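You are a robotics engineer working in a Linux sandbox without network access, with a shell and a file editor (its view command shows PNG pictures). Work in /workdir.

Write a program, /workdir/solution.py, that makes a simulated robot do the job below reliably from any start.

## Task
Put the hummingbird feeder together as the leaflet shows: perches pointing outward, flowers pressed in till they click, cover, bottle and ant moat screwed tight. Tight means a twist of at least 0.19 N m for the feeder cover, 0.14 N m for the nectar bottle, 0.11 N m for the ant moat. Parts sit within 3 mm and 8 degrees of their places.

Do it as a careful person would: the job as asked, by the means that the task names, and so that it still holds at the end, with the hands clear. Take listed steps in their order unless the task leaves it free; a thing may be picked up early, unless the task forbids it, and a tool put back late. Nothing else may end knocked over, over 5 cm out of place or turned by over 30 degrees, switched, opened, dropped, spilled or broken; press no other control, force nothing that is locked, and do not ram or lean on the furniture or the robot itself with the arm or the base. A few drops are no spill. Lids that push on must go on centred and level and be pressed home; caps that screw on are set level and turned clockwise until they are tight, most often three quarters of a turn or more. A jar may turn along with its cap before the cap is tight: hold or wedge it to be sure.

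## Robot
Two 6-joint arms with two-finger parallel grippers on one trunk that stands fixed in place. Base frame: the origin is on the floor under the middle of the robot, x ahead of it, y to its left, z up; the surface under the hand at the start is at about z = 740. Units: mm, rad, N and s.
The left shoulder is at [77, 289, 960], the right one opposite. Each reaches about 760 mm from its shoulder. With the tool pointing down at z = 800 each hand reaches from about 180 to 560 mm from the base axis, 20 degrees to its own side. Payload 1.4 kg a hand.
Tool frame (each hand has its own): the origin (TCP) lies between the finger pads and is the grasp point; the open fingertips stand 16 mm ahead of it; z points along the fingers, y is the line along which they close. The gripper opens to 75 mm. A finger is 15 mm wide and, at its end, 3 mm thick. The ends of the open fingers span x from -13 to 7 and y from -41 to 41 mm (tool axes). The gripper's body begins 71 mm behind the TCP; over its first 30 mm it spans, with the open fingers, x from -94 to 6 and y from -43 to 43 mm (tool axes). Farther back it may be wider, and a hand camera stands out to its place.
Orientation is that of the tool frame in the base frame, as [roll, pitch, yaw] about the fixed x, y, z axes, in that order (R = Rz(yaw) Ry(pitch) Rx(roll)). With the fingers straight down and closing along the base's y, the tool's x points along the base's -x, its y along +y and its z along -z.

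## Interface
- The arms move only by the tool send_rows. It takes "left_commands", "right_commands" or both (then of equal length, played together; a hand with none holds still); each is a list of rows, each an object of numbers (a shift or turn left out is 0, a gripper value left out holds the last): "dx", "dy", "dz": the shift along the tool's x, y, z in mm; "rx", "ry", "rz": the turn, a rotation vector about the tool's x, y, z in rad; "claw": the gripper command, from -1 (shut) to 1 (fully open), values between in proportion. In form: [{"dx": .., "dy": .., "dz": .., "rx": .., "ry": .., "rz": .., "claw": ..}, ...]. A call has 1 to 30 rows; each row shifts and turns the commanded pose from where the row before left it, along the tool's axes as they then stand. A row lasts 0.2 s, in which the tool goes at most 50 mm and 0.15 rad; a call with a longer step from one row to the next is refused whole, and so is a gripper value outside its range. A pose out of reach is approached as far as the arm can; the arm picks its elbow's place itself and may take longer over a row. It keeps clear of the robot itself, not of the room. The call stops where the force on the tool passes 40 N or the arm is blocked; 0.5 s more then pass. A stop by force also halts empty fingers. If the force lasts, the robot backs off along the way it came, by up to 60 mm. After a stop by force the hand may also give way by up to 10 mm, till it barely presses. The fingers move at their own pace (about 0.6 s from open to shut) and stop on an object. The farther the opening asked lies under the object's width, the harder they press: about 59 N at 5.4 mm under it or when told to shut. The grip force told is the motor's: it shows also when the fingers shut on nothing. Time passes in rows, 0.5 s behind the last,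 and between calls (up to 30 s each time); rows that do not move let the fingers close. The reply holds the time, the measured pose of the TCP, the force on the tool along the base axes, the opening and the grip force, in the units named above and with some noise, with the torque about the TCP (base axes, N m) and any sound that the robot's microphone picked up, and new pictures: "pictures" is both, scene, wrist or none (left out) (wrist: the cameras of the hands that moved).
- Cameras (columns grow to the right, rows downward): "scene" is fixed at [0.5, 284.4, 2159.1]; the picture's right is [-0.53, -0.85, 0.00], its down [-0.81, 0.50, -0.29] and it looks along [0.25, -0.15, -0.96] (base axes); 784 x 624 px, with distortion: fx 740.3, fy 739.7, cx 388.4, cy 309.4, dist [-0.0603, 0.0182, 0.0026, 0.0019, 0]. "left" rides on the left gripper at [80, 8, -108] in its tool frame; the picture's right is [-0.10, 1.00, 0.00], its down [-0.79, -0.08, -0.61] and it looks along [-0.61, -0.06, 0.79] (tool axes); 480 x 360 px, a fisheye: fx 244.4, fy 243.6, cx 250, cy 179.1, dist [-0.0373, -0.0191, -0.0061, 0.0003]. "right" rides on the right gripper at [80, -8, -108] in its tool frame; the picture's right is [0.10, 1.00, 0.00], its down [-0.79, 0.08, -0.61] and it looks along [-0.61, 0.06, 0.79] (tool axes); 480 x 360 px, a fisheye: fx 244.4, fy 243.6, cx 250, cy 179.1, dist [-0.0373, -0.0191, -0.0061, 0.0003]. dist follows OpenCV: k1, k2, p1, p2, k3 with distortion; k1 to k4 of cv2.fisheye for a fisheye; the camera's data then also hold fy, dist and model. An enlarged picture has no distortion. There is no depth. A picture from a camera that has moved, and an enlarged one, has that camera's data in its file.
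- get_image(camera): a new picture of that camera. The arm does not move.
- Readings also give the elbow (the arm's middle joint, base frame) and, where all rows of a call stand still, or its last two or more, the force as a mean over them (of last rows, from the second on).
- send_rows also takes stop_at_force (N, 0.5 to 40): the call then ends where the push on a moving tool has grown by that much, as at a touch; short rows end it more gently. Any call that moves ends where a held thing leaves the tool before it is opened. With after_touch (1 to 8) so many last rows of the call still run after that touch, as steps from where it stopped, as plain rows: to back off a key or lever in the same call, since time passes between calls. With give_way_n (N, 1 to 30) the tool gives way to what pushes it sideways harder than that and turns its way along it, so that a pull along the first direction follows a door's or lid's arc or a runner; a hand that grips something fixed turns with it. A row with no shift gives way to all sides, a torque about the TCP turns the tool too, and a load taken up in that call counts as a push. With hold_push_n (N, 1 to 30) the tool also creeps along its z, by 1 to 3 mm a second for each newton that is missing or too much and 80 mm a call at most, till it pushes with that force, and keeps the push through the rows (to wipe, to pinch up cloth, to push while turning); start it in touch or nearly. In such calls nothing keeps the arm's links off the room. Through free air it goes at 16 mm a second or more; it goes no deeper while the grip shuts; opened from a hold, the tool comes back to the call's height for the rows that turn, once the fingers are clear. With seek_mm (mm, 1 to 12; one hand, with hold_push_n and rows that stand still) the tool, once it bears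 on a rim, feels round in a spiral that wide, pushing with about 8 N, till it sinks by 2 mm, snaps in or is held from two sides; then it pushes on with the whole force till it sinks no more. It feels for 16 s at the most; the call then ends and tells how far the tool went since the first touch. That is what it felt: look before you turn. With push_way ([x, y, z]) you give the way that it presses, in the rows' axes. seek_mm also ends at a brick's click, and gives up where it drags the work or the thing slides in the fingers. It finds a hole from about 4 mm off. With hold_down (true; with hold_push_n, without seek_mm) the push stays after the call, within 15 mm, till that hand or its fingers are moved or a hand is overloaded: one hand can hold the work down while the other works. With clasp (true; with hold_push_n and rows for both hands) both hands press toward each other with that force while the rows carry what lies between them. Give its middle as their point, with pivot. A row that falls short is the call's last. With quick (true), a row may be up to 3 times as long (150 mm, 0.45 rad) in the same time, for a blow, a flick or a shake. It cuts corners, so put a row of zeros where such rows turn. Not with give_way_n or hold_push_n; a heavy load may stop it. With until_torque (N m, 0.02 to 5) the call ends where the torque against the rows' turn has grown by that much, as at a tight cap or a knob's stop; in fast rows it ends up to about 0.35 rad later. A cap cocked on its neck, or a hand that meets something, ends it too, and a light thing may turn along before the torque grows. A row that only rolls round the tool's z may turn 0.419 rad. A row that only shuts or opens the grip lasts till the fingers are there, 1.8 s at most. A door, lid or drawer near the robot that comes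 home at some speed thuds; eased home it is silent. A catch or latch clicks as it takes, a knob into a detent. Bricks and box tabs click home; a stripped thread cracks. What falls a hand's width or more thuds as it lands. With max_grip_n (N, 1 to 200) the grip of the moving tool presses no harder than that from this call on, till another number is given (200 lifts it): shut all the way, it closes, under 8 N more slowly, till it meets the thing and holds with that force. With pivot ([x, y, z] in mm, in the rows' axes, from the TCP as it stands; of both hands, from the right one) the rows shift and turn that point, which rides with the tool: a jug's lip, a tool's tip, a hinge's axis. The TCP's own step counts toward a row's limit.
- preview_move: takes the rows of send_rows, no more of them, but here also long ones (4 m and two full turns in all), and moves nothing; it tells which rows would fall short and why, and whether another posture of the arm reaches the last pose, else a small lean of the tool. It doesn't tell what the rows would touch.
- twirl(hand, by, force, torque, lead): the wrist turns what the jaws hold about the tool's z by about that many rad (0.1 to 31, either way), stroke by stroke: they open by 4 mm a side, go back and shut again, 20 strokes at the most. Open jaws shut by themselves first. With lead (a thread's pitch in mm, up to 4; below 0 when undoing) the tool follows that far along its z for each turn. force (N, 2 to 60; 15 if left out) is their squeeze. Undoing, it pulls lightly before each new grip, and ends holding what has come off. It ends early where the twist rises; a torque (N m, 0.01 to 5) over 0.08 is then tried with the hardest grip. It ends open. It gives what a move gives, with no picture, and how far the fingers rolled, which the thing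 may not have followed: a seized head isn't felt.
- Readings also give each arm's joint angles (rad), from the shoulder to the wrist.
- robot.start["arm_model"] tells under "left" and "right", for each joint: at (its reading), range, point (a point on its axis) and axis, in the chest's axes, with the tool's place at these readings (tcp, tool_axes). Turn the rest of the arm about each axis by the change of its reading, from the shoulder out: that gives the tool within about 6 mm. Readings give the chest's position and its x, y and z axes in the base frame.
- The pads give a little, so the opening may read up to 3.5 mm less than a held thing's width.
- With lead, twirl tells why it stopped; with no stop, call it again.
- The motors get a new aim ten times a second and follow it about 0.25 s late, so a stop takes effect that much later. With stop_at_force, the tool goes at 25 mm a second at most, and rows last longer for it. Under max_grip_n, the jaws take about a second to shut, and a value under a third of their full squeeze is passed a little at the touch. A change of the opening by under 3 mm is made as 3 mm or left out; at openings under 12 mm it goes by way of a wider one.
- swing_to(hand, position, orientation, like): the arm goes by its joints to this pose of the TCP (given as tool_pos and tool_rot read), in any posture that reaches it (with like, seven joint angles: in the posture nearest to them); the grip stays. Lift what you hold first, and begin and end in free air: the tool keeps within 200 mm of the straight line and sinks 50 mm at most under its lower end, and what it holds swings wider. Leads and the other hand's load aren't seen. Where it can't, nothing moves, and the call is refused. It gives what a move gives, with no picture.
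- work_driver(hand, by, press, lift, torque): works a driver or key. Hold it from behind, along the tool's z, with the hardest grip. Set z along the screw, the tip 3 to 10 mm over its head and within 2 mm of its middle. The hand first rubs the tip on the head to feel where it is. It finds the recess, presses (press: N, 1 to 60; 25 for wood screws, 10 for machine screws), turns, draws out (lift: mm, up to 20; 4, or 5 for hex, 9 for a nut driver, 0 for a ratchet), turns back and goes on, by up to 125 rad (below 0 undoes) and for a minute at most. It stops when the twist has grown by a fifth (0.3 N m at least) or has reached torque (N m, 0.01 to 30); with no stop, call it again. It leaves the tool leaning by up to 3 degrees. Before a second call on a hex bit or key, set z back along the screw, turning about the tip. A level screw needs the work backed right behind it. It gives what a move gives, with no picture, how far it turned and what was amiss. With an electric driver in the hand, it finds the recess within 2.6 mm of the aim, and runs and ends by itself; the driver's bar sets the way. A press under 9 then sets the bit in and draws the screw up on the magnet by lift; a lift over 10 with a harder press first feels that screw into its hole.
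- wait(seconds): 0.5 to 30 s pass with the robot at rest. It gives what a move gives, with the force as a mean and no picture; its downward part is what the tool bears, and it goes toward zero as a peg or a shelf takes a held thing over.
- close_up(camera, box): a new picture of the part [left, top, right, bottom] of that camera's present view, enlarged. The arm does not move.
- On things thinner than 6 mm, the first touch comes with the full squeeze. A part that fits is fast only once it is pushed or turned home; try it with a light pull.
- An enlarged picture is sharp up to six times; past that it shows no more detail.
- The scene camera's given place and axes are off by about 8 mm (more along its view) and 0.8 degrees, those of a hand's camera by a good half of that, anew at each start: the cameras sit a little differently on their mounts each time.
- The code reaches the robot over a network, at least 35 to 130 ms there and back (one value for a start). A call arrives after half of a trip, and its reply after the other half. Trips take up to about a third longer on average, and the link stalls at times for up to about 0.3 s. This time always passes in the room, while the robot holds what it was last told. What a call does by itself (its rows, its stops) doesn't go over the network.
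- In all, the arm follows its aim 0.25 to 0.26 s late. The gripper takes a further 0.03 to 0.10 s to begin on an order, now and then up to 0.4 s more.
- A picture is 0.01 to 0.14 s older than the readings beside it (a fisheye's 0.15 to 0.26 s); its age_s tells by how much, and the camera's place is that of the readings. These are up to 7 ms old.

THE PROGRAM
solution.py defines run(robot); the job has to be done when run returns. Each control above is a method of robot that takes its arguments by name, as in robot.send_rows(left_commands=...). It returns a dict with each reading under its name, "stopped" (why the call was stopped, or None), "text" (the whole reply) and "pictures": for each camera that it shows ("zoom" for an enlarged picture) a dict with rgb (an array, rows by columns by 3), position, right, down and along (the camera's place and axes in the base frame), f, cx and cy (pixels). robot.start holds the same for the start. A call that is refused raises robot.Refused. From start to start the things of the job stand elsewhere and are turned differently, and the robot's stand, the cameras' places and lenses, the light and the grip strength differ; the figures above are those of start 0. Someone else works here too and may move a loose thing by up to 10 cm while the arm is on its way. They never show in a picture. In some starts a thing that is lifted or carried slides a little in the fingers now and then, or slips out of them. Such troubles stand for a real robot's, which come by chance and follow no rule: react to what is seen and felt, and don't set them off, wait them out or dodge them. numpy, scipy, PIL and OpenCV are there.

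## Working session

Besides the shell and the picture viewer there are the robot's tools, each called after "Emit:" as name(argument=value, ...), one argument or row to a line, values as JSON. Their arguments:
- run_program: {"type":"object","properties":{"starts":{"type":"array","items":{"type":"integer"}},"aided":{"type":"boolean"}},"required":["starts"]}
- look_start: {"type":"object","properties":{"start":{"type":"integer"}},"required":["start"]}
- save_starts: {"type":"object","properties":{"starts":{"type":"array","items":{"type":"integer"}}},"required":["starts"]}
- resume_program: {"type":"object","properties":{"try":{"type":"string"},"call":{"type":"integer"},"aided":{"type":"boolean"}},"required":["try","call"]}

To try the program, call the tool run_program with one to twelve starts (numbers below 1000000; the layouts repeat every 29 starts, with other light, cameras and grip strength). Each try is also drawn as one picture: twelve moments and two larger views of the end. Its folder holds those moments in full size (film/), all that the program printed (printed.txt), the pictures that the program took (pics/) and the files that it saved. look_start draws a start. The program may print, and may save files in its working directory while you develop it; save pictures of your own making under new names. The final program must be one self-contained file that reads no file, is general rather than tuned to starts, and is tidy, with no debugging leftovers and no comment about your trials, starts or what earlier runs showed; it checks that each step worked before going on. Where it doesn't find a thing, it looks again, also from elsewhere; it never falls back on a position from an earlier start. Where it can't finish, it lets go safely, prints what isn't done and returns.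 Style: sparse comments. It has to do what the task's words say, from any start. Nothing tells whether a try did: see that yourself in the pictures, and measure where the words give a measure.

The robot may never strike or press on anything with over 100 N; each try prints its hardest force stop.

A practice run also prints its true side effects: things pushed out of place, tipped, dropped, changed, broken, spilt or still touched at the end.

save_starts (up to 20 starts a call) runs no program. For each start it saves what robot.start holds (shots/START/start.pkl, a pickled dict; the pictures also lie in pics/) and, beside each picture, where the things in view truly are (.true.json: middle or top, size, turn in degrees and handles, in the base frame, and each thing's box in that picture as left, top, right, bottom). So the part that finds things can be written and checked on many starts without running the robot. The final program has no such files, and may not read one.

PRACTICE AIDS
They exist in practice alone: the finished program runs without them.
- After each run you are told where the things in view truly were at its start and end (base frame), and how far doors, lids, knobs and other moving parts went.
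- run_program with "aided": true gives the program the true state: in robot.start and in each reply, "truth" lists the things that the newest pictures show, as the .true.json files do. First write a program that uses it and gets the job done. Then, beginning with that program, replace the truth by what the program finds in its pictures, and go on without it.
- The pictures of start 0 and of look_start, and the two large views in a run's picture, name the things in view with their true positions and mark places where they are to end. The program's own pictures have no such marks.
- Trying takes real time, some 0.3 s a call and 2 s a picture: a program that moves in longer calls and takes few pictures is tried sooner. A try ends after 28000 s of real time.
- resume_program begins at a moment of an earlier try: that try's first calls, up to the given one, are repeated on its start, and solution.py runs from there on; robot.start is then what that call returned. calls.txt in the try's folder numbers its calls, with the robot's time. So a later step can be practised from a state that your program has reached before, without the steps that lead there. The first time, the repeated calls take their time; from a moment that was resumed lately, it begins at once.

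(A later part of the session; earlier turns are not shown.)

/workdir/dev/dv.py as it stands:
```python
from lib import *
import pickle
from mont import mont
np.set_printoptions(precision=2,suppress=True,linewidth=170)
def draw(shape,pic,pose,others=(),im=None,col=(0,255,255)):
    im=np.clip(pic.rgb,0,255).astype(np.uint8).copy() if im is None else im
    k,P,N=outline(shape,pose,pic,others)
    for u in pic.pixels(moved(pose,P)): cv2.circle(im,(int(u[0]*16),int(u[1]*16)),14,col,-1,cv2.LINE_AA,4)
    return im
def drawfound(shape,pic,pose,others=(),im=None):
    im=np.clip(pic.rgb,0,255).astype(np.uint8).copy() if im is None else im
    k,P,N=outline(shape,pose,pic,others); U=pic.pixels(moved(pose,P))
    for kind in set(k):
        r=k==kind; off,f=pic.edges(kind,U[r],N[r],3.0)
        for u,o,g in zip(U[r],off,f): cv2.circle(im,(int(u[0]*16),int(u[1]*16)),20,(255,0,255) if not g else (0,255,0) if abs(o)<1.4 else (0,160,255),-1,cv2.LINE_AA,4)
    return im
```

View /workdir/pics/m.png

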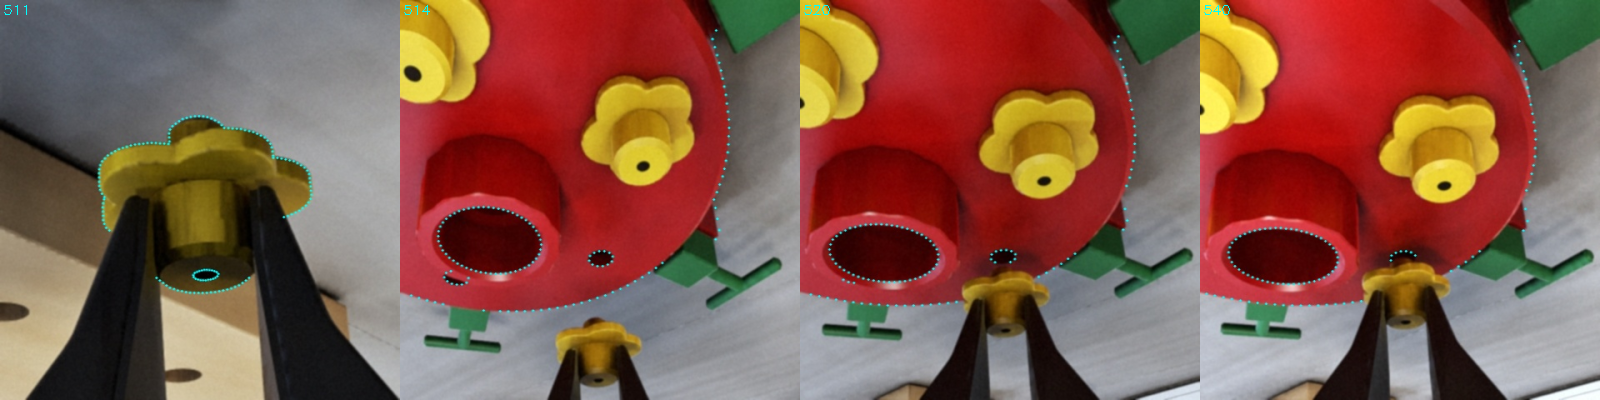

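```bash
cd /workdir/dev; ls; wc -l src/*; cat lg seg; cat calls.py tr.py sm.py
```

```text
__pycache__
a.txt
b.txt
ba.py
base.py
build.py
cal10.pkl
cal18.pkl
cal2.pkl
cal8.pkl
calls.py
ck.py
cur.py
cur_perch.py
dv.py
ed.py
exp.py
fake.py
final.py
fit0.py
g1.py
g2.py
g3.py
g4.py
g4b.py
lg
lib.py
mont.py
obs.pkl
rec.py
rp.py
seg
sfit.py
sm.py
src
stub.py
t1.py
t10.py
t11.py
t12.py
t13.py
t14.py
t15.py
t16.py
t2.py
t3.py
t4.py
t5.py
t6.py
t7.py
t8.py
t9.py
tr.py
truth.py
v1.py
   148 src/a_geometry.py
   141 src/b_shapes.py
   255 src/c_vision.py
   132 src/d_estimate.py
   124 src/e_arm.py
   362 src/f_room.py
   220 src/g_plan.py
   210 src/h_job.py
   370 src/i_feeder.py
  1962 total
#!/bin/bash
d=$(ls -d /workdir/runs/* | tail -1); [ -n "$1" ] && d=$(ls -d /workdir/runs/$1* | tail -1)
sed -e 's/np.int64//g; s/array//g; s/  */ /g' $d/log.txt | cut -c1-${2:-170}
#!/bin/bash
# seg run a b : log lines between call numbers
./lg $1 ${4:-150} | awk -v a=$2 -v b=$3 '{if($2 ~ /^[0-9]+$/) n=$2} n>=a && n<=b' | grep -v '^Setback'
import sys,glob
from dv import *
from rec import *
def brief(path,a,b,text=False):
    L=load(path); off=0
    try: off=int(open(path.replace('rec.pkl','offset')).read())
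    except Exception: pass
    for i,(n,kw,r) in enumerate(L):
        if not a<=i+off<=b or n=='start': continue
        if n in('close_up','get_image'): print(i+off,n,kw.get('camera')); continue
        side=kw.get('hand') or ('left' if 'left_commands' in kw else 'right'); rows=kw.get(side+'_commands',[])
        s=np.array([[q.get(k,0) for k in ROW_KEYS] for q in rows]).reshape(-1,6).sum(0); s[3:]=np.degrees(s[3:])
        o={k:v for k,v in kw.items() if 'commands' not in k and k!='hand'}
        print(i+off,n[:5],side[0],len(rows),s.round(1),o or '','>',np.array(r[side+'_tool_pos']),'F',np.array(r[side+'_wrist_force']),'M',np.array(r[side+'_moment']),'w',r[side+'_gripper_width'],r[side+'_finger_force'],r['stopped'] or '',extra(r))
def extra(r):
    return ' | '.join(l for l in r['text'].split('\n') if not l.startswith(('time_s','left_','right_','chest','left joints','right joints')))
def pics(path,ns,cols=4,size=300):
    L=load(path); off=0
    try: off=int(open(path.replace('rec.pkl','offset')).read())
    except Exception: pass
    has=[i+off for i,(n,k,r) in enumerate(L) if n in('close_up','get_image')]; ns=[min(has,key=lambda h:abs(h-n)) for n in ns]
    import os; ov=lambda n:path.replace('rec.pkl',f'ov_{n}.jpg')
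    ims=[cv2.imread(ov(n))[...,::-1] if os.path.exists(ov(n)) else list(dec(L[n-off][2])['pictures'].values())[0]['rgb'] for n in ns]; mont(ims,min(cols,len(ims)),size,labels=ns)
if __name__=='__main__':
    p=glob.glob(f'/workdir/runs/{sys.argv[1]}*/rec.pkl')[0]
    if sys.argv[2]=='p': pics(p,[int(a) for a in sys.argv[4:]],4,int(sys.argv[3]))
    else: brief(p,int(sys.argv[2]),int(sys.argv[3]))
def picture(run,n,room,side):
    p=glob.glob(f'/workdir/runs/{run}*/rec.pkl')[0]; L=load(p)
    try: off=int(open(p.replace('rec.pkl','offset')).read())
    except Exception: off=0
    cam=room.scene if side=='scene' else room.arms[side=='right'].camera
    return Picture(list(dec(L[n-off][2])['pictures'].values())[0],cam,cam.balance)
import sys,glob,numpy as np
from rec import load
def truths(run):
    d=glob.glob(f'/workdir/runs/{run}*')[0]; L=load(d+'/rec.pkl')
    try: off=int(open(d+'/offset').read())
    except Exception: off=0
    return [(i+off,r['truth']) for i,(n,k,r) in enumerate(L) if r.get('truth')]
if __name__=='__main__':
    run,name,a,b=sys.argv[1],sys.argv[2],int(sys.argv[3]),int(sys.argv[4]); last=None
    for n,T in truths(run):
        if a<=n<=b:
            s=[{k:v for k,v in t.items() if k not in('box','name','size','camera')} for t in T if name in t['name']] if len(sys.argv)>5 else [(*t['centre'],t['yaw'],t['tilt']) for t in T if name in t['name']]
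            if s!=last: print(n,s)
            last=s
import sys,glob,re
runs=sorted(glob.glob('/workdir/runs/*'))
sel=runs[-int(sys.argv[1]):] if len(sys.argv[1])<3 else [r for r in runs if any(r.split('/')[-1].startswith(a) for a in sys.argv[1:])]
for d in sel:
    L=open(d+'/log.txt').read().split('\n'); out=[]
    for l in L:
        w=l.split()
        if not w: continue
        if w[0]=='SETBACK': out.append('\n  !'+' '.join(w[1:]).replace('the ','')[:110]+';')
        elif w[0]=='plan': out.append(f"{w[2][0]}{l.count('main')+l.count('rod')+l.count('petals')+l.count('neck')}")
        elif w[0]=='CHECKPOINT': out.append(f'[{w[1]}]')
        elif w[0]=='stroke': out.append('s' if w[3]=='False' else 'S')
        elif w[0]=='tight': out.append('T'+re.findall(r'-?\d+\.?\d*',l)[3])
        elif w[0]=='down': out.append('v')
        elif w[0]=='pushed': out.append('*' if 'heard' in l else '.')
        elif w[0] in('Not','The') or 'Error' in l: out.append('\n  '+l[:200])
    print(d.split('/')[-1],' '.join(out).replace('v v','vv').replace('s s','ss').replace('s s','ss'))
```

```bash
cd /workdir/dev; cat src/i_feeder.py
```

```text
# ---------------------------------------------------------------- assembly

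# Heights of a part on the one that takes it: at the first touch, at rest, and home.
HEIGHTS = {COVER: (27.4, 24.8, 20.65), PERCH: (LUG_TOP + PEG, LUG_TOP, LUG_TOP), FLOWER: (COVER_FACE + 8.9, COVER_FACE, COVER_FACE),
           BOTTLE: (SOCKET_TOP, 20.7, 12.3), MOAT: (173.4, 166.8, 162.6)}
PLACES = {PERCH: [turn(Z, angle) @ shift(LUG_RADIUS) for angle in FIFTHS],
          FLOWER: [turn(Z, angle) @ shift(PORT_RADIUS) for angle in FIFTHS]}
SEARCH = [(0, 0), (0, 0)] + [(radius * np.cos(2.4 * i), radius * np.sin(2.4 * i)) for i, radius in enumerate(np.linspace(0.8, 1.8, 6))]
# The push while screwing. The feeder turns on the table at about 0.025 N m for each newton, well over tight.
PUSH = {COVER: 20, BOTTLE: 15, MOAT: 12}
TURN_GRIP = {COVER: (31, 36, 56), BOTTLE: (123, 55.4, 75), MOAT: (30.5, 44.2, 64)}


class Builder(Handler):
    def parent(self, thing):
        room = self.room
        return {COVER: room.basin, PERCH: room.basin, FLOWER: room.cover, BOTTLE: room.cover, MOAT: room.bottle}[thing.shape]

    def need(self, *things):
        self.search(things)
        for thing in things:
            if not thing.known:
                raise Unfinished(f'a {thing.shape.name} was not found')

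    def loose(self):
        room = self.room
        return [thing for thing in room.known(room.basin, room.board, room.block) if thing.parent is None]

    def site(self):
        """Where to build: one hand must get straight above the tall feeder, and the other must reach its side."""
        room = self.room
        places, free, inside = self.planner.free_places(*room.known(room.board, room.block))
        here = room.basin.pose()[:2, 3]
        stay = norm(places - here).argmin()
        places[stay] = here
        cost = 0.08 * np.clip(FEEDER_RADIUS + 8 - free, 0, None) + 0.1 * np.clip(65 - inside, 0, None) + 1.5
        cost[(free < 98) | (inside < 28)] += 100
        cost[stay] -= 3.0 if room.cover.parent else 1.5
        for thing in self.loose():
            apart = cKDTree(moved(thing.pose(), thing.shape.surface)[:, :2]).query(places)[0]
            cost += (apart < FEEDER_RADIUS) * (3.0 if thing is room.bottle else 1.0)
        totals = []
        for arm in room.arms:
            offsets = places - arm.shoulder[:2, 3]
            tools = turn(Z, np.degrees(np.arctan2(offsets[:, 1], offsets[:, 0])) + [[0], [50]]) @ turn(Y, 174)
            tools[..., :2, 3], tools[..., 2, 3] = places, [[TABLE + 40], [TABLE + 235]]
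            spare = arm.solve(tools)[1].min(0)
            across = norm(places - room.other(arm).shoulder[:2, 3])
            totals.append(cost + 15 / np.maximum(spare, 0.5) + 0.03 * np.clip(across - 520, 0, None) + 100 * (across > 660))
        return places[np.min(totals, 0).argmin()]

    def settle(self):
        """Sees that the basin stands on a good site with room around it."""
        room, basin, planner = self.room, self.room.basin, self.planner
        self.need(basin)
        if planner.reserved is None or norm(basin.pose()[:2, 3] - planner.reserved) > 25:
            planner.reserved = self.site()
            print('site', planner.reserved, basin.pose()[:2, 3])  # DEV
        place = planner.reserved
        for thing in self.loose():
            if norm(moved(thing.pose(), thing.shape.surface)[:, :2] - place).min() < FEEDER_RADIUS - 8:
                self.empty_hands()
                self.carry(thing, planner.rests(thing))
        if norm(basin.pose()[:2, 3] - place) > 25 or basin.parent:
            self.empty_hands(basin)
            if room.parts(basin):
                self.slide(place)
            else:
                self.carry(basin, [(shift(*place, TABLE) @ turn(Z, yaw), 0) for yaw in range(0, 72, 12)])

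    def slide(self, place):
        """Moves the half-built feeder over the table."""
        room, basin = self.room, self.room.basin
        handle = room.bottle if room.bottle.parent is room.cover else room.cover
        arm, grip, tool = self.planner.drag(handle, shift(*(place - basin.pose()[:2, 3])))
        if self.grasp(arm, handle, grip, tool):
            start, goal = arm.pose(), shift(*(place - basin.pose()[:2, 3])) @ arm.pose()
            arm.line(goal, 5.0)
            arm.approach(goal, goal, 3.0, 1)
            arm.grip(grip.opening)
            room.lay(basin, shift(*(arm.pose() - start)[:2, 3]) @ basin.pose(), 4, 8)
            arm.line(arm.pose() @ shift(z=-45))
            self.refind(arm)

    def refind(self, arm):
        """Finds the feeder anew, however it has turned."""
        room, basin = self.room, self.room.basin
        match = room.recognise(room.zoom(arm.camera, basin.corners(), 22), basin, basin.middle())
        print('   refind', self.robot.n, np.round(room.last, 2))  # DEV
        if not match:
            self.lose(basin)
            raise Setback('the feeder is not where it was')
        room.adopt(arm.camera, basin, match)

    def height(self, arm, thing, seat):
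        """Of a held part over its seat, allowing for how the arm bends."""
        bend = 0.1 * max(arm.reply[arm.side + '_wrist_force'][2] - 2, 0)
        return (inverse(self.parent(thing).pose() @ seat) @ thing.pose())[2, 3] + bend

    def line_up(self, arm, seat, height, aside):
        """Brings the held part to a height over its seat, looking after each move."""
        room, thing = self.room, arm.load
        parent = self.parent(thing)

        def aim():
            if parent is room.bottle:
                self.sight(arm, parent)
            else:
                self.sight(arm, room.basin, (parent.pose() @ seat)[None, :3, 3], 80 if thing.shape is COVER else 55)
            print('      over', self.robot.n, untwist(inverse(parent.pose() @ seat @ shift(*aside, height)) @ thing.pose()))  # DEV
            return parent.pose() @ seat @ shift(*aside, height) @ inverse(thing.local)

        self.sight(arm, thing)
        goal = aim()
        if gap(goal, arm.pose())[0] > 40:
            raise Setback('the feeder was moved')
        arm.approach(goal, shift(z=11) @ goal, 0.45, 7, aim)

    def vacant(self, shape):
        taken = [part.local[:2, 3] for part in self.room.parts(self.room.basin) if part.shape is shape]
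        return [place for place in PLACES.get(shape, [np.eye(4)]) if all(norm(place[:2, 3] - at) > 10 for at in taken)]

    def sits(self, thing):
        """Whether a part that was lost from sight turns out to be in its place."""
        parent = self.parent(thing)
        for place in self.vacant(thing.shape):
            home = parent.pose() @ place @ shift(z=HEIGHTS[thing.shape][2])
            if gap(home, thing.pose())[0] < 12:
                self.empty_hands()
                arm = min(self.room.arms, key=lambda arm: norm(arm.shoulder[:3, 3] - home[:3, 3]))
                self.park(self.room.other(arm))
                self.view(arm, home[:3, 3], (190, 240, 300), lambda angles: norm(angles[:, 3:]))
                self.sight(arm, self.room.basin)
                self.sight(arm, thing)
                home = parent.pose() @ place @ shift(z=HEIGHTS[thing.shape][2])
                distance, angle = gap(home, thing.shape.nearest(thing.pose(), home))
                if distance < 2.2 and angle < 7:
                    thing.hang(parent, thing.pose(), variance(0.5, 0.5, 1, 1, 1, 3))
                    thing.fitted = True
        return thing.fitted

    def set_in(self, thing):
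        """Takes a part to a free place on the feeder and lowers it till it rests there."""
        room, parent = self.room, self.parent(thing)
        touch, rest, _ = HEIGHTS[thing.shape]
        arm, tool = self.fetch(thing, [(parent.pose() @ place @ shift(z=rest), 0) for place in self.vacant(thing.shape)])
        seat = inverse(parent.pose()) @ tool @ thing.local @ shift(z=-rest)
        self.planner.tried = arm, tool
        self.park(room.other(arm))
        room.travel(arm, shift(z=touch - rest + 16) @ tool)
        for aside in SEARCH:
            self.line_up(arm, seat, touch + 3, aside)
            arm.sounds = ''
            for goal, limit in ((touch - 5.5, max(touch - 2.6, rest + 1.3)), (rest - 1.5, max((touch + rest) / 2, rest + 1.3))):
                arm.go(arm.straight(shift(z=min(0, goal - self.height(arm, thing, seat))) @ arm.pose(), 2.0))
                print('   down', self.robot.n, self.height(arm, thing, seat).round(1), round(limit, 1), arm.reply[arm.side + '_wrist_force'], arm.sounds)  # DEV
                if self.height(arm, thing, seat) > limit and not arm.sounds:
                    break
            else:
                return arm, seat
            arm.go(arm.straight(shift(z=9) @ arm.pose()))
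        raise Setback(f'the {thing.shape.name} did not go in')

    def let_go(self, arm, seat, height):
        thing = arm.load
        arm.push(1)
        self.release(arm)
        parent = self.parent(thing)
        pose = frame(levelled(inverse(parent.pose()) @ thing.pose())[:3, :3] if thing.shape is not PERCH else seat[:3, :3], seat[:3, 3])
        thing.hang(parent, parent.pose() @ pose @ shift(z=height), variance(0.5, 0.5, 1, 1, 1, 3))

    def insert(self, thing):
        """Puts in a perch, or a flower, which has to click."""
        arm, seat = self.set_in(thing)
        home = HEIGHTS[thing.shape][2]
        for force in (12, 20, 30, 30) if thing.shape is FLOWER else (10,):
            if not arm.sounds:
                arm.push(force)
        height = self.height(arm, thing, seat)
        print('   pushed', self.robot.n, (height - home).round(1), arm.sounds)  # DEV
        if height > home + (2 if thing.shape is FLOWER else 5) and not arm.sounds:
            raise Setback(f'the {thing.shape.name} did not go home')
        self.let_go(arm, seat, home)
        thing.fitted = True
        arm.line(arm.pose() @ shift(z=-40))
        self.check(arm, thing)

    def check(self, arm, thing):
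        """Looks whether a part sits where it belongs."""
        expected = thing.local
        self.sight(arm, self.room.basin)
        self.sight(arm, thing)
        distance, angle = gap(expected, thing.shape.nearest(thing.local, expected))
        print('   check', thing.shape.name, untwist(inverse(expected) @ thing.local))  # DEV
        if distance > 3.5 or angle > 9:
            self.lose(thing)
            raise Setback(f'the {thing.shape.name} does not sit right')

    def arc(self, arm, thing, lean):
        """The longest run of free tool poses, clockwise round a part, relative to its foot."""
        height, _, opening = TURN_GRIP[thing.shape]
        ring = turn(Z, -np.arange(0, 360, 7.5)) @ shift(z=height) @ turn(Y, 180 - lean) @ shift(x=1.5)
        tools, obstacles = shift(*thing.pose()[:3, 3]) @ ring, self.room.obstacles(arm, thing, parked=True)
        spare = np.minimum(arm.solve(tools)[1], arm.solve(shift(z=13) @ tools)[1])
        free = [room > 3 and self.room.clearance(arm, tool, opening, obstacles) > 2 for room, tool in zip(spare, tools)]
        runs = [list(run) for good, run in itertools.groupby(range(2 * len(ring)), lambda i: free[i % len(ring)]) if good]
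        return ring[np.array(max(runs, key=len, default=[]), int)[:30] % len(ring)]

    def circling(self, thing, ring):
        """The poses of a ring where the part now stands."""
        height = np.array([0, 0, TURN_GRIP[thing.shape][0]])
        return shift(*(moved(thing.pose(), height) - height)) @ ring

    def hover(self, thing):
        """Brings the hand that can turn a part farthest over it: that arm and its ring."""
        arcs = []
        for lean in (0, 12, 24):
            if all(len(ring) < 22 for _, ring in arcs):
                arcs += [(arm, self.arc(arm, thing, lean)) for arm in self.room.arms]
        arm, ring = max(arcs, key=lambda pair: len(pair[1]))
        if len(ring) < 9:
            self.planner.reserved = None
            self.settle()
            raise Setback(f'no hand could turn the {thing.shape.name}')
        self.empty_hands()
        self.park(self.room.other(arm))
        self.room.travel(arm, shift(z=12) @ self.circling(thing, ring)[0], TURN_GRIP[thing.shape][2])
        return arm, ring

    def stroke(self, arm, thing, ring, angle, push, **limit):
        """Turns a part clockwise while pressing on it: whether the torque ended that, and how far the hand went."""
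        room, grip = self.room, Grip(None, *TURN_GRIP[thing.shape][1:], 0, 'main')

        def progress():
            return int(np.argmin([gap(arm.pose(), tool)[1] for tool in ring]))

        if progress():
            arm.go(shift(z=5) @ self.circling(thing, ring)[progress()::-1])
        self.sight(arm, room.basin)
        if thing is not room.cover:
            room.look(arm, thing)
        path = self.circling(thing, ring)[:int(round(angle / 7.5)) + 1]
        if gap(path[0], arm.pose())[0] > 30:
            raise Setback('the feeder was moved')
        arm.approach(path[0], shift(z=12) @ path[0], 1.0, 3)
        self.close_on(arm, thing, grip)
        held = inverse(arm.pose()) @ thing.pose()
        arm.push(push, 4)
        stopped = arm.follow(arm.pose() @ inverse(path[0]) @ path[1:], rest=0, hold_push_n=push, push_way=arm.down(), **limit)
        torque = arm.reply[arm.side + '_moment'][2]  # DEV
        arm.push(1, 4)
        pose = arm.pose() @ held
        arm.grip(grip.opening)
        if thing.fitted:
            room.basin.local = room.basin.local @ turn(Z, -7.5 * progress())
        self.refind(arm)
        if not thing.fitted:
            pose, parent = inverse(thing.parent.pose()) @ pose, thing.parent
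            height = max(pose[2, 3], HEIGHTS[thing.shape][2])
            thing.hang(parent, parent.pose() @ frame(levelled(pose)[:3, :3], (0, 0, height)), variance(0.4, 0.4, 1.5, 0.5, 0.5, 5))
        print('   stroke', self.robot.n, progress() * 7.5, bool(stopped), 'Mz', torque, 'height', thing.local[2, 3].round(1), room.basin.pose()[:2, 3], arm.sounds)  # DEV
        return bool(stopped), 7.5 * progress()

    def screw(self, thing):
        """Turns a part till the whole feeder, pressed on to the table, turns along."""
        room, push = self.room, PUSH[thing.shape]
        arm, ring = self.hover(thing)
        testing = False
        for _ in range(24):
            before = room.basin.pose()
            if testing:
                stopped, _ = self.stroke(arm, thing, ring, 30, push)
            else:
                stopped, _ = self.stroke(arm, thing, ring, 360, push, until_torque=push / 70)
            slip = (10 - untwist(inverse(before) @ room.basin.pose())[5]) % 72 - 10
            print('   slip', slip.round(1))  # DEV
            if testing and slip > 9:
                break
            testing = stopped or slip > 8
        else:
            raise Setback(f'the {thing.shape.name} does not get tight')
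        if thing is room.cover:
            room.turned(room.zoom(arm.camera, thing.corners(), 8), thing)
        else:
            room.look(arm, thing)
        print('   tight', self.robot.n, untwist(thing.local))  # DEV
        thing.fitted = True

    def present(self, perch):
        """Turns the feeder if that brings a vacant lug into much easier reach."""
        room = self.room
        choices = list(itertools.product(range(0, 360, 36), self.vacant(PERCH)))
        goals = [(room.basin.pose() @ turn(Z, -angle) @ place @ shift(z=LUG_TOP), 4.5 * bool(angle) + angle / 150)
                 for angle, place in choices]
        angle = choices[self.planner.plan(perch, goals)[-1][4]][0]
        print('   present', angle)  # DEV
        if angle:
            arm, ring = self.hover(room.cover)
            for _ in range(4):
                if angle > 12:
                    angle -= self.stroke(arm, room.cover, ring, angle, 4)[1]

    def fit(self, shape):
        """Fits one more part of a shape, going on from wherever an earlier attempt ended."""
        room = self.room
        parts = [thing for thing in room.things if thing.shape is shape and not thing.fitted]
        thing = min(parts, key=lambda part: (not part.parent, part.failures + 1.5 * (not part.known),
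                                             norm(part.middle() - room.basin.middle())))
        thing.failures += 1
        self.need(room.basin, thing)
        if shape not in PUSH and not thing.parent and self.sits(thing):
            return
        if thing.parent is not self.parent(thing):
            self.settle()
            self.empty_hands(thing)
            if shape is PERCH:
                self.present(thing)
            if shape not in PUSH:
                return self.insert(thing)
            arm, seat = self.set_in(thing)
            arm.push(8)
            self.let_go(arm, seat, self.height(arm, thing, seat))
            arm.line(arm.pose() @ shift(z=-12 if tilt(arm.pose()) > 165 else -45))
        self.screw(thing)

    def review(self):
        """Looks the feeder over from both sides; a part that is missing from it counts as not fitted."""
        room, basin = self.room, self.room.basin
        self.need(basin)
        verdicts = {part: [] for part in room.parts(basin)}
        for arm in room.arms:
            if self.view(arm, basin.middle() + (0, 0, 70), (300, 370), lambda angles: norm(angles[:, 3:])):
                self.refind(arm)
                picture = room.zoom(arm.camera, np.vstack([part.corners() for part in verdicts]), 5)
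                for part in verdicts:
                    verdicts[part].append(room.track(picture, part) or room.look(arm, part))
                self.park(arm)
        print('   review', [(part.shape.name, seen, untwist(part.local)[2:5].round(1)) for part, seen in verdicts.items()])  # DEV
        for part, seen in verdicts.items():
            if part.shape not in PUSH and False in seen and True not in seen:
                self.lose(part)

    def unfitted(self):
        return [thing for shape in HEIGHTS for thing in self.room.things if thing.shape is shape and not thing.fitted]

    def build(self):
        self.attempt(self.survey)
        ck.save(self)  # DEV
        self.assemble()

    def assemble(self):
        for _ in range(3):
            while self.unfitted():
                self.attempt(self.fit, self.unfitted()[0].shape)
                ck.save(self)  # DEV
            self.attempt(self.review)
            if not self.unfitted():
                return self.attempt(self.park, *self.room.arms)
        raise Unfinished('parts keep coming off')


def run(robot):
    builder = Builder(robot)
    try:
        builder.build()
        print('The feeder is put together.')
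    except Exception as error:
        if not isinstance(error, Unfinished): raise  # DEV
        builder.give_up()
        print(f'Not finished: {error}. Not fitted:', ', '.join(thing.shape.name for thing in builder.unfitted()) or 'nothing')
```

```bash
cd /workdir/dev; cat src/h_job.py src/g_plan.py
```

```text
# ---------------------------------------------------------------- handling

SQUEEZE = {BASIN: 200, COVER: 200, PERCH: 200, FLOWER: 200, BOTTLE: 30, MOAT: 30}
TILES = np.array([(x, y, TABLE) for x in (310, 470, 630) for y in range(-550, 551, 220)], float)


class Handler:
    """Finds things, picks them up and puts them down."""

    def __init__(self, robot):
        self.robot, self.room = robot, Room(robot)
        self.planner = Planner(self.room)

    def missing(self):
        return [thing for thing in self.room.things if not thing.known]

    def reachable(self, place):
        return self.room.reach_of(place) / 790

    def park(self, *arms):
        for arm in arms:
            if gap(arm.pose(), self.room.home(arm))[0] > 20:
                self.room.travel(arm, self.room.home(arm))

    def view(self, arm, place, distances, rate):
        """Takes the camera to the free viewpoint whose joint angles rate lowest."""
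        room = self.room
        poses = room.viewpoints(arm, place, distances, TABLE + (110 if room.bottle.known else 210))
        obstacles, load = room.obstacles(arm), arm.load and (arm.load.shape, arm.load.local)
        for pose in poses[np.argsort(rate(arm.solve(poses)[0]))] if len(poses) else ():
            if room.clearance(arm, pose, arm.opening, obstacles, load, 50) > 40:
                room.travel(arm, pose)
                return True

    def survey(self):
        room = self.room
        blind = [arm for arm in room.arms if not room.find_fingers(arm)]
        self.park(*room.arms)
        room.scan(self.missing(), self.reachable)
        for arm in room.arms:
            self.calibrate(arm, arm in blind)
            self.park(arm)
        self.search(self.missing())
        room.footprints = [thing.corners() for thing in room.known()]

    def calibrate(self, arm, blind):
        """Looks at the large things from postures that differ most, which shows the arm's errors."""
        room, postures = self.room, [arm.solve(arm.pose())[0]]
        blind = blind and not room.find_fingers(arm)
        marks = sorted((thing for thing in room.known() if thing.shape in FLAT[:3]),
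                       key=lambda thing: norm(thing.middle() - arm.shoulder[:3, 3]))
        for mark in [*marks[:2], room.basin, *marks[:2]]:
            if mark.known and self.view(arm, mark.middle(), (240, 310, 380),
                                        lambda angles: -np.min([norm(angles - posture) for posture in postures], 0)):
                postures.append(arm.solve(arm.pose())[0])
                blind = blind and not room.find_fingers(arm)
                if room.look(arm, mark) is False:
                    self.lose(mark)
                if self.missing():
                    room.discover(room.snap(arm.camera), self.missing(), self.reachable, 1)

    def lose(self, thing):
        if self.room.holder(thing):
            self.room.holder(thing).load = None
        thing.hang(None, thing.pose(), np.eye(6))
        thing.known = thing.fitted = False

    def search(self, things):
        """Looks for lost things with the hands' cameras where they are, from above, and then from place to place."""
        room = self.room

        def lost():
            return [thing for thing in things if not thing.known]

        for arm in room.arms:
            if lost() and gap(arm.pose(), room.home(arm))[0] > 20:
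                room.discover(room.snap(arm.camera), lost(), self.reachable)
        if lost():
            self.park(*room.arms)
            room.scan(self.missing(), self.reachable)
        last = lost()[0].middle() if lost() else np.zeros(3)
        places = [last] * bool(last[2] > 500) + sorted(TILES, key=lambda place: norm(place - last))
        for place in places:
            arm = room.arms[int(place[1] < 0)]
            if not lost():
                return
            self.park(room.other(arm))
            if self.view(arm, place, (260, 330), lambda angles: norm(angles[:, 3:])):
                room.discover(room.snap(arm.camera), self.missing(), self.reachable)
                room.discover(room.snap(room.scene), lost(), self.reachable)

    def sight(self, arm, thing, *focus):
        if self.room.look(arm, thing, *focus) is False:
            if thing is not arm.load or not arm.holds():
                self.lose(thing)
                raise Setback(f'the {thing.shape.name} is not where it was')

    def close_on(self, arm, thing, grip):
        arm.hold = grip
        arm.grip(0, SQUEEZE[thing.shape])
        print('   gripped', self.robot.n, thing.shape.name, arm.opening, grip.width, arm.reply[arm.side + '_wrist_force'])  # DEV
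        if grip.kind == 'rough':
            grip.width = max(arm.opening, 8)
        if not arm.holds():
            raise Setback(f'the grip on the {thing.shape.name} failed')

    def grasp(self, arm, thing, grip, tool):
        """Closes a hand on a thing, unless it turns out to lie otherwise than was planned for."""
        room, planned = self.room, thing.pose()
        hold = inverse(planned) @ tool
        self.park(room.other(arm))
        self.planner.tried = arm, tool
        room.travel(arm, tool @ shift(z=-50), grip.opening)
        for back in (20, 0):
            self.sight(arm, room.root(thing))
            pose = thing.shape.nearest(thing.pose(), planned)
            distance, angle = gap(planned, pose)
            if distance > 12 or angle > 14:
                return False
            floor = max(TABLE, thing.corners()[:, 2].min())
            goal = shift(z=max(0, floor + 1 - moved(pose @ hold, gripper(grip.opening).hull)[:, 2].min())) @ pose @ hold
            arm.approach(goal @ shift(z=-back), goal @ shift(z=-back - 12), tries=1 if back else 3)
        self.close_on(arm, thing, grip)
        aside = untwist(inverse(arm.pose()) @ pose @ hold)[1]
        room.root(thing).local = shift(*(-aside * arm.pose()[:3, 1])) @ room.root(thing).local
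        return True

    def pick(self, arm, thing, grip, tool):
        if self.grasp(arm, thing, grip, tool):
            thing.hang(arm.hand, thing.pose(), variance(1.5, 1.5, 1.5, 4, 4, 4))
            arm.load = thing
            arm.go(arm.straight(shift(z=25) @ arm.pose()))
            self.sight(arm, thing)

    def release(self, arm, parent=None, slack=1.0):
        thing = arm.load
        arm.grip(arm.hold.opening)
        thing.hang(parent, thing.pose(), variance(*[slack] * 3, *[2 * slack] * 3))
        arm.load = None

    def set_down(self, arm, tool):
        room, thing = self.room, arm.load
        self.planner.tried = arm, tool
        room.travel(arm, shift(z=20) @ tool)
        self.sight(arm, thing)
        tool = shift(z=TABLE - moved(tool @ thing.local, thing.shape.corners)[:, 2].min()) @ tool
        arm.approach(shift(z=4) @ tool, shift(z=16) @ tool, 1.5, 2)
        arm.line(shift(z=-1.5) @ tool, 3.0)
        self.release(arm, slack=3.0)
        if thing.shape in FLAT:
            room.lay(thing, thing.pose(), 4, 4)
        arm.line(arm.pose() @ shift(z=-45))
        self.sight(arm, thing)

    def fetch(self, thing, goals):
        """Gets a thing into a hand that can take it to one of the goals: that arm, and its tool's pose there."""
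        for _ in range(12):
            moves = self.planner.plan(thing, goals)
            arm, grip, take, leave, goal = moves[0]
            print(' plan', self.robot.n, thing.shape.name, [(m[0].side, m[1].kind, round(180 - tilt(m[2])), round(180 - tilt(m[3])), m[3][:3, 3].round()) for m in moves])  # DEV
            if arm.load is not thing:
                self.pick(arm, thing, grip, take)
            elif goal is None:
                self.set_down(arm, leave)
            else:
                return arm, leave
        raise Setback(f'the {thing.shape.name} could not be taken the right way round')

    def carry(self, thing, goals):
        self.set_down(*self.fetch(thing, goals))

    def empty_hands(self, keep=None):
        for arm in self.room.arms:
            if arm.load not in (None, keep):
                self.set_down(arm, self.planner.plan(arm.load, self.planner.rests(arm.load))[0][3])

    def back_off(self):
        """After a setback: notes what has slipped out, lets go of what is not carried and draws the hands back."""
        self.planner.shun()
        for arm in self.room.arms:
            if arm.load and not arm.holds():
                self.lose(arm.load)
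            if not arm.load and arm.hold and arm.opening < arm.hold.opening - 5:
                arm.grip(arm.hold.opening)
            if gap(arm.pose(), self.room.home(arm))[0] > 20:
                ways = [shift(z=30) @ arm.pose()] * bool(arm.load) + [arm.pose() @ shift(z=-back) for back in (40, 20)]
                arm.line(next((way for way in ways if arm.solve(way)[1] > 0), arm.pose()))

    def attempt(self, step, *arguments, tries=8):
        for _ in range(tries):
            try:
                return step(*arguments)
            except (Setback, self.robot.Refused, np.linalg.LinAlgError) as error:
                trouble = error
                print('Setback:', trouble)
                print('SETBACK', self.robot.n, trouble)  # DEV
                self.back_off()
        raise Unfinished(trouble)

    def give_up(self):
        """Puts down what the hands hold and draws them back."""
            self.attempt(self.empty_hands, tries=3)
        for arm in self.room.arms:
                if arm.load:
                    arm.line(shift(z=TABLE - arm.load.corners()[:, 2].min()) @ arm.pose(), 5.0, stop_at_force=10)
                    self.release(arm)
                self.back_off()
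                self.attempt(self.park, arm, tries=3)
# ---------------------------------------------------------------- planning

class Grip:
    """A way to hold a shape: tool poses in its frame, one for each turn of it that makes no difference."""

    def __init__(self, poses, width, opening, cost, kind):
        self.poses, self.width, self.opening, self.cost, self.kind = poses, width, opening, cost, kind


def make_grips(shape, spins, *families):
    """Families give kind, frames whose y is the closing line, width, opening, pitches, depths and cost."""
    grips = []
    for kind, bases, width, opening, pitches, depths, cost in families:
        for base, pitch in itertools.product(bases, pitches):
            for rank, depth in enumerate(depths):
                poses = spins @ base @ turn(Y, 180 - pitch) @ shift(x=1.5, z=-depth)
                if all(piece.distance(moved(inverse(pose), shape.surface), 5) > 0.3
                       for pose in poses[:3] for piece in gripper(width + 2.5).pieces):
                    grips.append(Grip(poses, width, opening, cost + 0.25 * rank, kind))
    return grips


def all_grips():
    round_spins, both = turn(Z, np.arange(0, 360, 20)), turn(Z, np.array([0, 180]))
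    circle = range(-180, 180, 10)
    return {
        BASIN: make_grips(BASIN, BASIN.symmetries,
                          ('main', shift(77, 0, 9) @ both, 19.5, 40, range(-30, 51, 10), (10, 13), 0)),
        COVER: make_grips(COVER, round_spins, ('main', [shift(z=22)], 36, 56, range(-30, 51, 10), (9, 12), 0)),
        PERCH: make_grips(PERCH, np.eye(4)[None],
                          ('main', shift(2.5, 0, 7) @ both, 15.3, 31, circle, (11, 13.5), 0),
                          ('rod', [shift(23, 0, 7.75) @ turn(X, roll) @ end for roll in range(0, 360, 15) for end in both],
                           5.3, 19, (-15, 0, 20, 40), (11,), 1.5),
                          ('ends', shift(2.5, 0, 7.75) @ both @ turn(Z, 90), 18.4, 34, (-70, -55, -40, -28, 28, 40, 55, 70), (19.3,), 3.0),
                          ('peg', shift(0, 0, 0.8) @ turn(X, np.array([-90, 90])), 25, 40, circle, (11,), 2.0)),
        FLOWER: make_grips(FLOWER, round_spins,
                           ('main', [shift(z=8.3)], 13.6, 29, circle, (11, 13.5), 0),
                           ('main', [shift(z=10)], 13.6, 29, (-60, -50, -40, -30, 30, 40, 50, 60), (14,), 1.2),
                           ('petals', [shift(z=1.2)], 26.5, 42, circle, (8, 11, 14), 1.0)),
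        BOTTLE: make_grips(BOTTLE, round_spins,
                           ('main', [shift(z=95)], 55.4, 75, range(-150, 151, 10), (3,), 0),
                           ('main', [shift(z=72), shift(z=120)], 55.4, 75, range(-150, 151, 10), (3,), 0.4),
                           ('neck', [shift(z=11)], 26, 46, range(-150, 151, 10), (8,), 3.0)),
        MOAT: make_grips(MOAT, round_spins, ('main', [shift(z=24.5)], 44.2, 64, circle, (6, 10), 0)),
    }


# Poses in which a part may be set down between two grips, with their cost.
RESTS = {BASIN: [(way, 0) for way in turns([0], 0, (0, 24, 48))], COVER: [(np.eye(4), 0)],
         PERCH: [(way, 0) for way in turns([PERCH_REST], 30)],
         FLOWER: [(np.eye(4), 0.3)] + [(way, 0) for way in turns([46, 124], 30)]
         + [(way, 1.0) for way in turns([60, 110], 30)],
         BOTTLE: [(way, 0) for way in turns([90], 20)],
         MOAT: [(np.eye(4), 0)] + [(way, 0) for way in turns([90], 30)] + [(way, 1.0) for way in turns([12], 30)]}
HANDLES = {PERCH: (2.5, 0, 7), FLOWER: (0, 0, 5.5), MOAT: (0, 0, 23)}
REGRIP = 5.0
FEEDER_RADIUS = 122.0


class Planner:
    def __init__(self, room):
        self.room, self.grips, self.reserved = room, all_grips(), None
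        self.tried, self.shunned = None, []

    def shun(self):
        """Steers later plans away from the tool pose that was tried last."""
        self.shunned += [self.tried] * bool(self.tried)
        self.tried = None

    def free_places(self, *without):
        """Grid points over the part of the table that things have stood on, with the free radius at each."""
        axes, low, high = self.room.ground()
        grid = np.stack(np.meshgrid(*(np.arange(a, b, 10) for a, b in zip(low, high))), -1).reshape(-1, 2)
        inside = np.minimum(grid - low, high - grid).min(1)
        points = np.vstack([moved(thing.pose(), thing.shape.surface) for thing in self.room.known(*without)])
        return grid @ axes, cKDTree(points[:, :2]).query(grid @ axes)[0], inside

    def spots(self, thing):
        places, free, inside = self.free_places(thing)
        size = norm(thing.shape.corners[:, :2] if thing.shape in FLAT else thing.shape.corners - thing.shape.centre).max()
        if self.reserved is not None:
            free = np.minimum(free, norm(places - self.reserved) - FEEDER_RADIUS)
        usable = (free > size + 12) & (inside > min(size, 45))
        reach = [norm(places - arm.shoulder[:2, 3]) for arm in self.room.arms]
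        base = 3 * np.clip(size + 55 - free, 0, None) + 0.1 * norm(places - thing.middle()[:2]) + np.where(usable, 0, np.inf)
        wishes = [np.maximum(*reach), norm(places - thing.middle()[:2])]
        wishes += [abs(radius - best) for radius in reach for best in (400, 470)]
        chosen = []
        for wish in wishes:
            cost = base + wish + sum(500 * (norm(places - spot) < 45) for spot in chosen)
            if np.isfinite(cost.min()):
                chosen.append(places[cost.argmin()])
        return chosen

    def rests(self, thing):
        return [(thing.shape.resting(way, spot), cost) for spot in self.spots(thing) for way, cost in RESTS[thing.shape]]

    def strain(self, arm, poses, opening, floor=TABLE):
        """How awkward tool poses are for an arm's joints, and a guess at their crowding from the surface below."""
        spare = arm.solve(poses)[1]
        lowest = (poses[..., 2, :3] @ gripper(opening).hull.T).min(-1) + poses[..., 2, 3] - floor
        lean = 180 - tilt(poses)
        cost = 9 / np.maximum(spare, 3) + (lean / 50) ** 2
        for other, tool in self.shunned:
            alike = (poses[..., :3, :3] * tool[:3, :3]).sum((-1, -2)) > 2.8
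            cost += 2.5 * (alike & (norm(poses[..., :3, 3] - tool[:3, 3]) < 25) & (other is arm))
        return np.where((spare > 3) & (lowest > 1.5), cost, np.inf), 4 / np.clip(lowest, 1.5, 3.2)

    def crowding(self, arm, tool, opening, obstacles):
        """The cost of what stands near a grip and its approach."""
        if min(arm.solve(shift(z=25) @ tool)[1], arm.solve(tool @ shift(z=-45))[1]) < 1.5:
            return np.inf
        spare = np.inf
        for back in (0, 20, 45):
            spare = min(spare, self.room.clearance(arm, tool @ shift(z=-back), opening, obstacles))
            if spare < 1.0:
                return np.inf
        return 4.0 / spare

    def pinches(self, arm, thing):
        """Grips that take a part as it lies, however it may turn as the fingers close. They only serve to set it down."""
        handle, usual = moved(thing.pose(), HANDLES[thing.shape]), self.grips[thing.shape][0].poses
        heading = np.degrees(np.arctan2(*(handle - arm.shoulder[:3, 3])[1::-1]))
        choices = itertools.product((-40, 0, 40), (0, 15, 26, 34, 41, 47, 53), range(-112, 113, 16), (10, 14))
        tools = np.array([pointing_down(handle, heading + yaw, lean, roll) @ shift(x=1.5, z=-depth)
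                          for yaw, lean, roll, depth in choices])
        for hold in inverse(thing.pose()) @ tools[self.strain(arm, tools, 0)[0] < np.inf]:
            x, y, z = moved(inverse(hold), thing.shape.surface).T
            points = np.c_[x, y, z][(z < 16) & (x < 6) & (x > 0.77 * z - 19.5)]
            first, second = (points[side > side.max() - 1].mean(0) for side in (points[:, 1], -points[:, 1]))
            width = np.ptp(points[:, 1])
            skew = norm((first - second)[::2]) / width
            if skew < 0.75 and max(first[2], second[2]) < 14.5:
                poses = usual @ inverse(usual[0]) @ hold @ shift(y=(first + second)[1] / 2)
                yield arm, Grip(poses, width, width + 14, 4 + 8 * skew + width / 6, 'rough')

    def drag(self, thing, way):
        """The best arm, grip and tool pose to shift a thing over the table."""
        options = []
        for arm, grip in itertools.product(self.room.arms, self.grips[thing.shape]):
            tools = thing.pose() @ grip.poses
            costs = self.strain(arm, np.array([tools, way @ tools]), grip.opening)[0].sum(0) + grip.cost
            options += [(cost, arm, grip, tool) for cost, tool in zip(costs, tools) if cost < np.inf]
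        obstacles = {arm: self.room.obstacles(arm, thing, parked=True) for arm in self.room.arms}
        for _, arm, grip, tool in sorted(options, key=lambda option: option[0]):
            if self.crowding(arm, tool, grip.opening, obstacles[arm]) < 2:
                return arm, grip, tool
        raise Setback(f'no way was found to shift the {thing.shape.name}')

    def plan(self, thing, goals):
        """The cheapest chain of moves (arm, grip, tool pose to take it, tool pose to leave it, goal or None)."""
        holds = [(arm, grip) for arm in self.room.arms for grip in self.grips[thing.shape]]
        best = self.chain(thing, holds, [], goals)
        if best[0] > 2 * REGRIP + 2:
            best = min(best, self.chain(thing, holds, self.rests(thing), goals), key=lambda result: result[0])
        if best[0] > 2 * REGRIP + 12 and thing.shape in HANDLES and not thing.parent:
            holds += [hold for arm in self.room.arms for hold in self.pinches(arm, thing)]
            best = min(best, self.chain(thing, holds, self.rests(thing), goals), key=lambda result: result[0])
        if not best[1]:
            raise Setback(f'no way was found to take the {thing.shape.name} to its place')
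        return best[1]

    def chain(self, thing, holds, rests, goals):
        holder = self.room.holder(thing)
        if holder:
            used = holder.hold
            poses = used.poses @ inverse(used.poses[0]) @ inverse(thing.local)
            holds = holds + [(holder, Grip(poses, used.width, used.opening, used.cost, used.kind))]
        places = np.array([thing.pose()] + [pose for pose, _ in rests] + [pose for pose, _ in goals])
        tolls = np.array([0] + [cost for _, cost in rests + goals])
        first_goal = len(places) - len(goals)
        seats = (places[:, 2, :3] @ thing.shape.hull.T).min(1) + places[:, 2, 3] > TABLE + 2
        seats[:first_goal] = False
        floors = np.where(seats, np.minimum(places[:, 2, 3] - 1, TABLE + 35), TABLE)[:, None]
        costs, guesses = np.stack([self.strain(arm, places[:, None] @ grip.poses, grip.opening, floors) for arm, grip in holds], 2)
        costs += guesses + [[grip.cost / 2] for _, grip in holds]
        costs[first_goal:, [grip.kind == 'rough' for _, grip in holds]] = np.inf
        if holder:
            costs[0] = np.inf
            costs[0, -1] = 0
        obstacles = {arm: self.room.obstacles(arm, thing, parked=True) for arm in self.room.arms}
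        checked, best = set(), costs.min(2)
        for _ in range(1500 if goals else 0):
            steps = self.shortest(best, tolls, first_goal, bool(holder))
            if steps is None:
                break
            total, steps = steps
            visits = [(place, hold, costs[place, hold].argmin()) for start, hold, end in steps for place in (start, end)]
            fresh = [visit for visit in visits[bool(holder):] if visit not in checked]
            if not fresh:
                tools = [places[place] @ holds[hold][1].poses[spin] for place, hold, spin in visits]
                return total, [(*holds[hold], tools[2 * i], tools[2 * i + 1], end - first_goal if end >= first_goal else None)
                               for i, (_, hold, end) in enumerate(steps)]
            for place, hold, spin in fresh:
                arm, grip = holds[hold]
                checked.add((place, hold, spin))
                crowding = self.crowding(arm, places[place] @ grip.poses[spin], grip.opening, obstacles[arm])
                costs[place, hold, spin] += crowding - guesses[place, hold, spin]
                best[place, hold] = costs[place, hold].min()
        return np.inf, None

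    @staticmethod
    def shortest(costs, tolls, first_goal, held):
        """Cheapest run of (place, hold, place) from place 0 to a goal."""
        reached, layers, result = np.r_[0, np.full(len(costs) - 1, np.inf)], [], None
        for depth in range(4 if first_goal > 1 else 1):
            taking = reached[:first_goal, None] + costs[:first_goal]
            if held and depth:
                taking[:, -1] = np.inf
            leaving = taking.min(0) + costs
            reached = leaving.min(1) + tolls + REGRIP
            reached[0] = np.inf
            layers.append((taking.argmin(0), leaving.argmin(1)))
            end = first_goal + reached[first_goal:].argmin()
            if reached[end] < (result[0] if result else np.inf):
                result = reached[end], []
                for starts, holds in layers[::-1]:
                    result[1].insert(0, (starts[holds[end]], holds[end], end))
                    end = starts[holds[end]]
        return result
```

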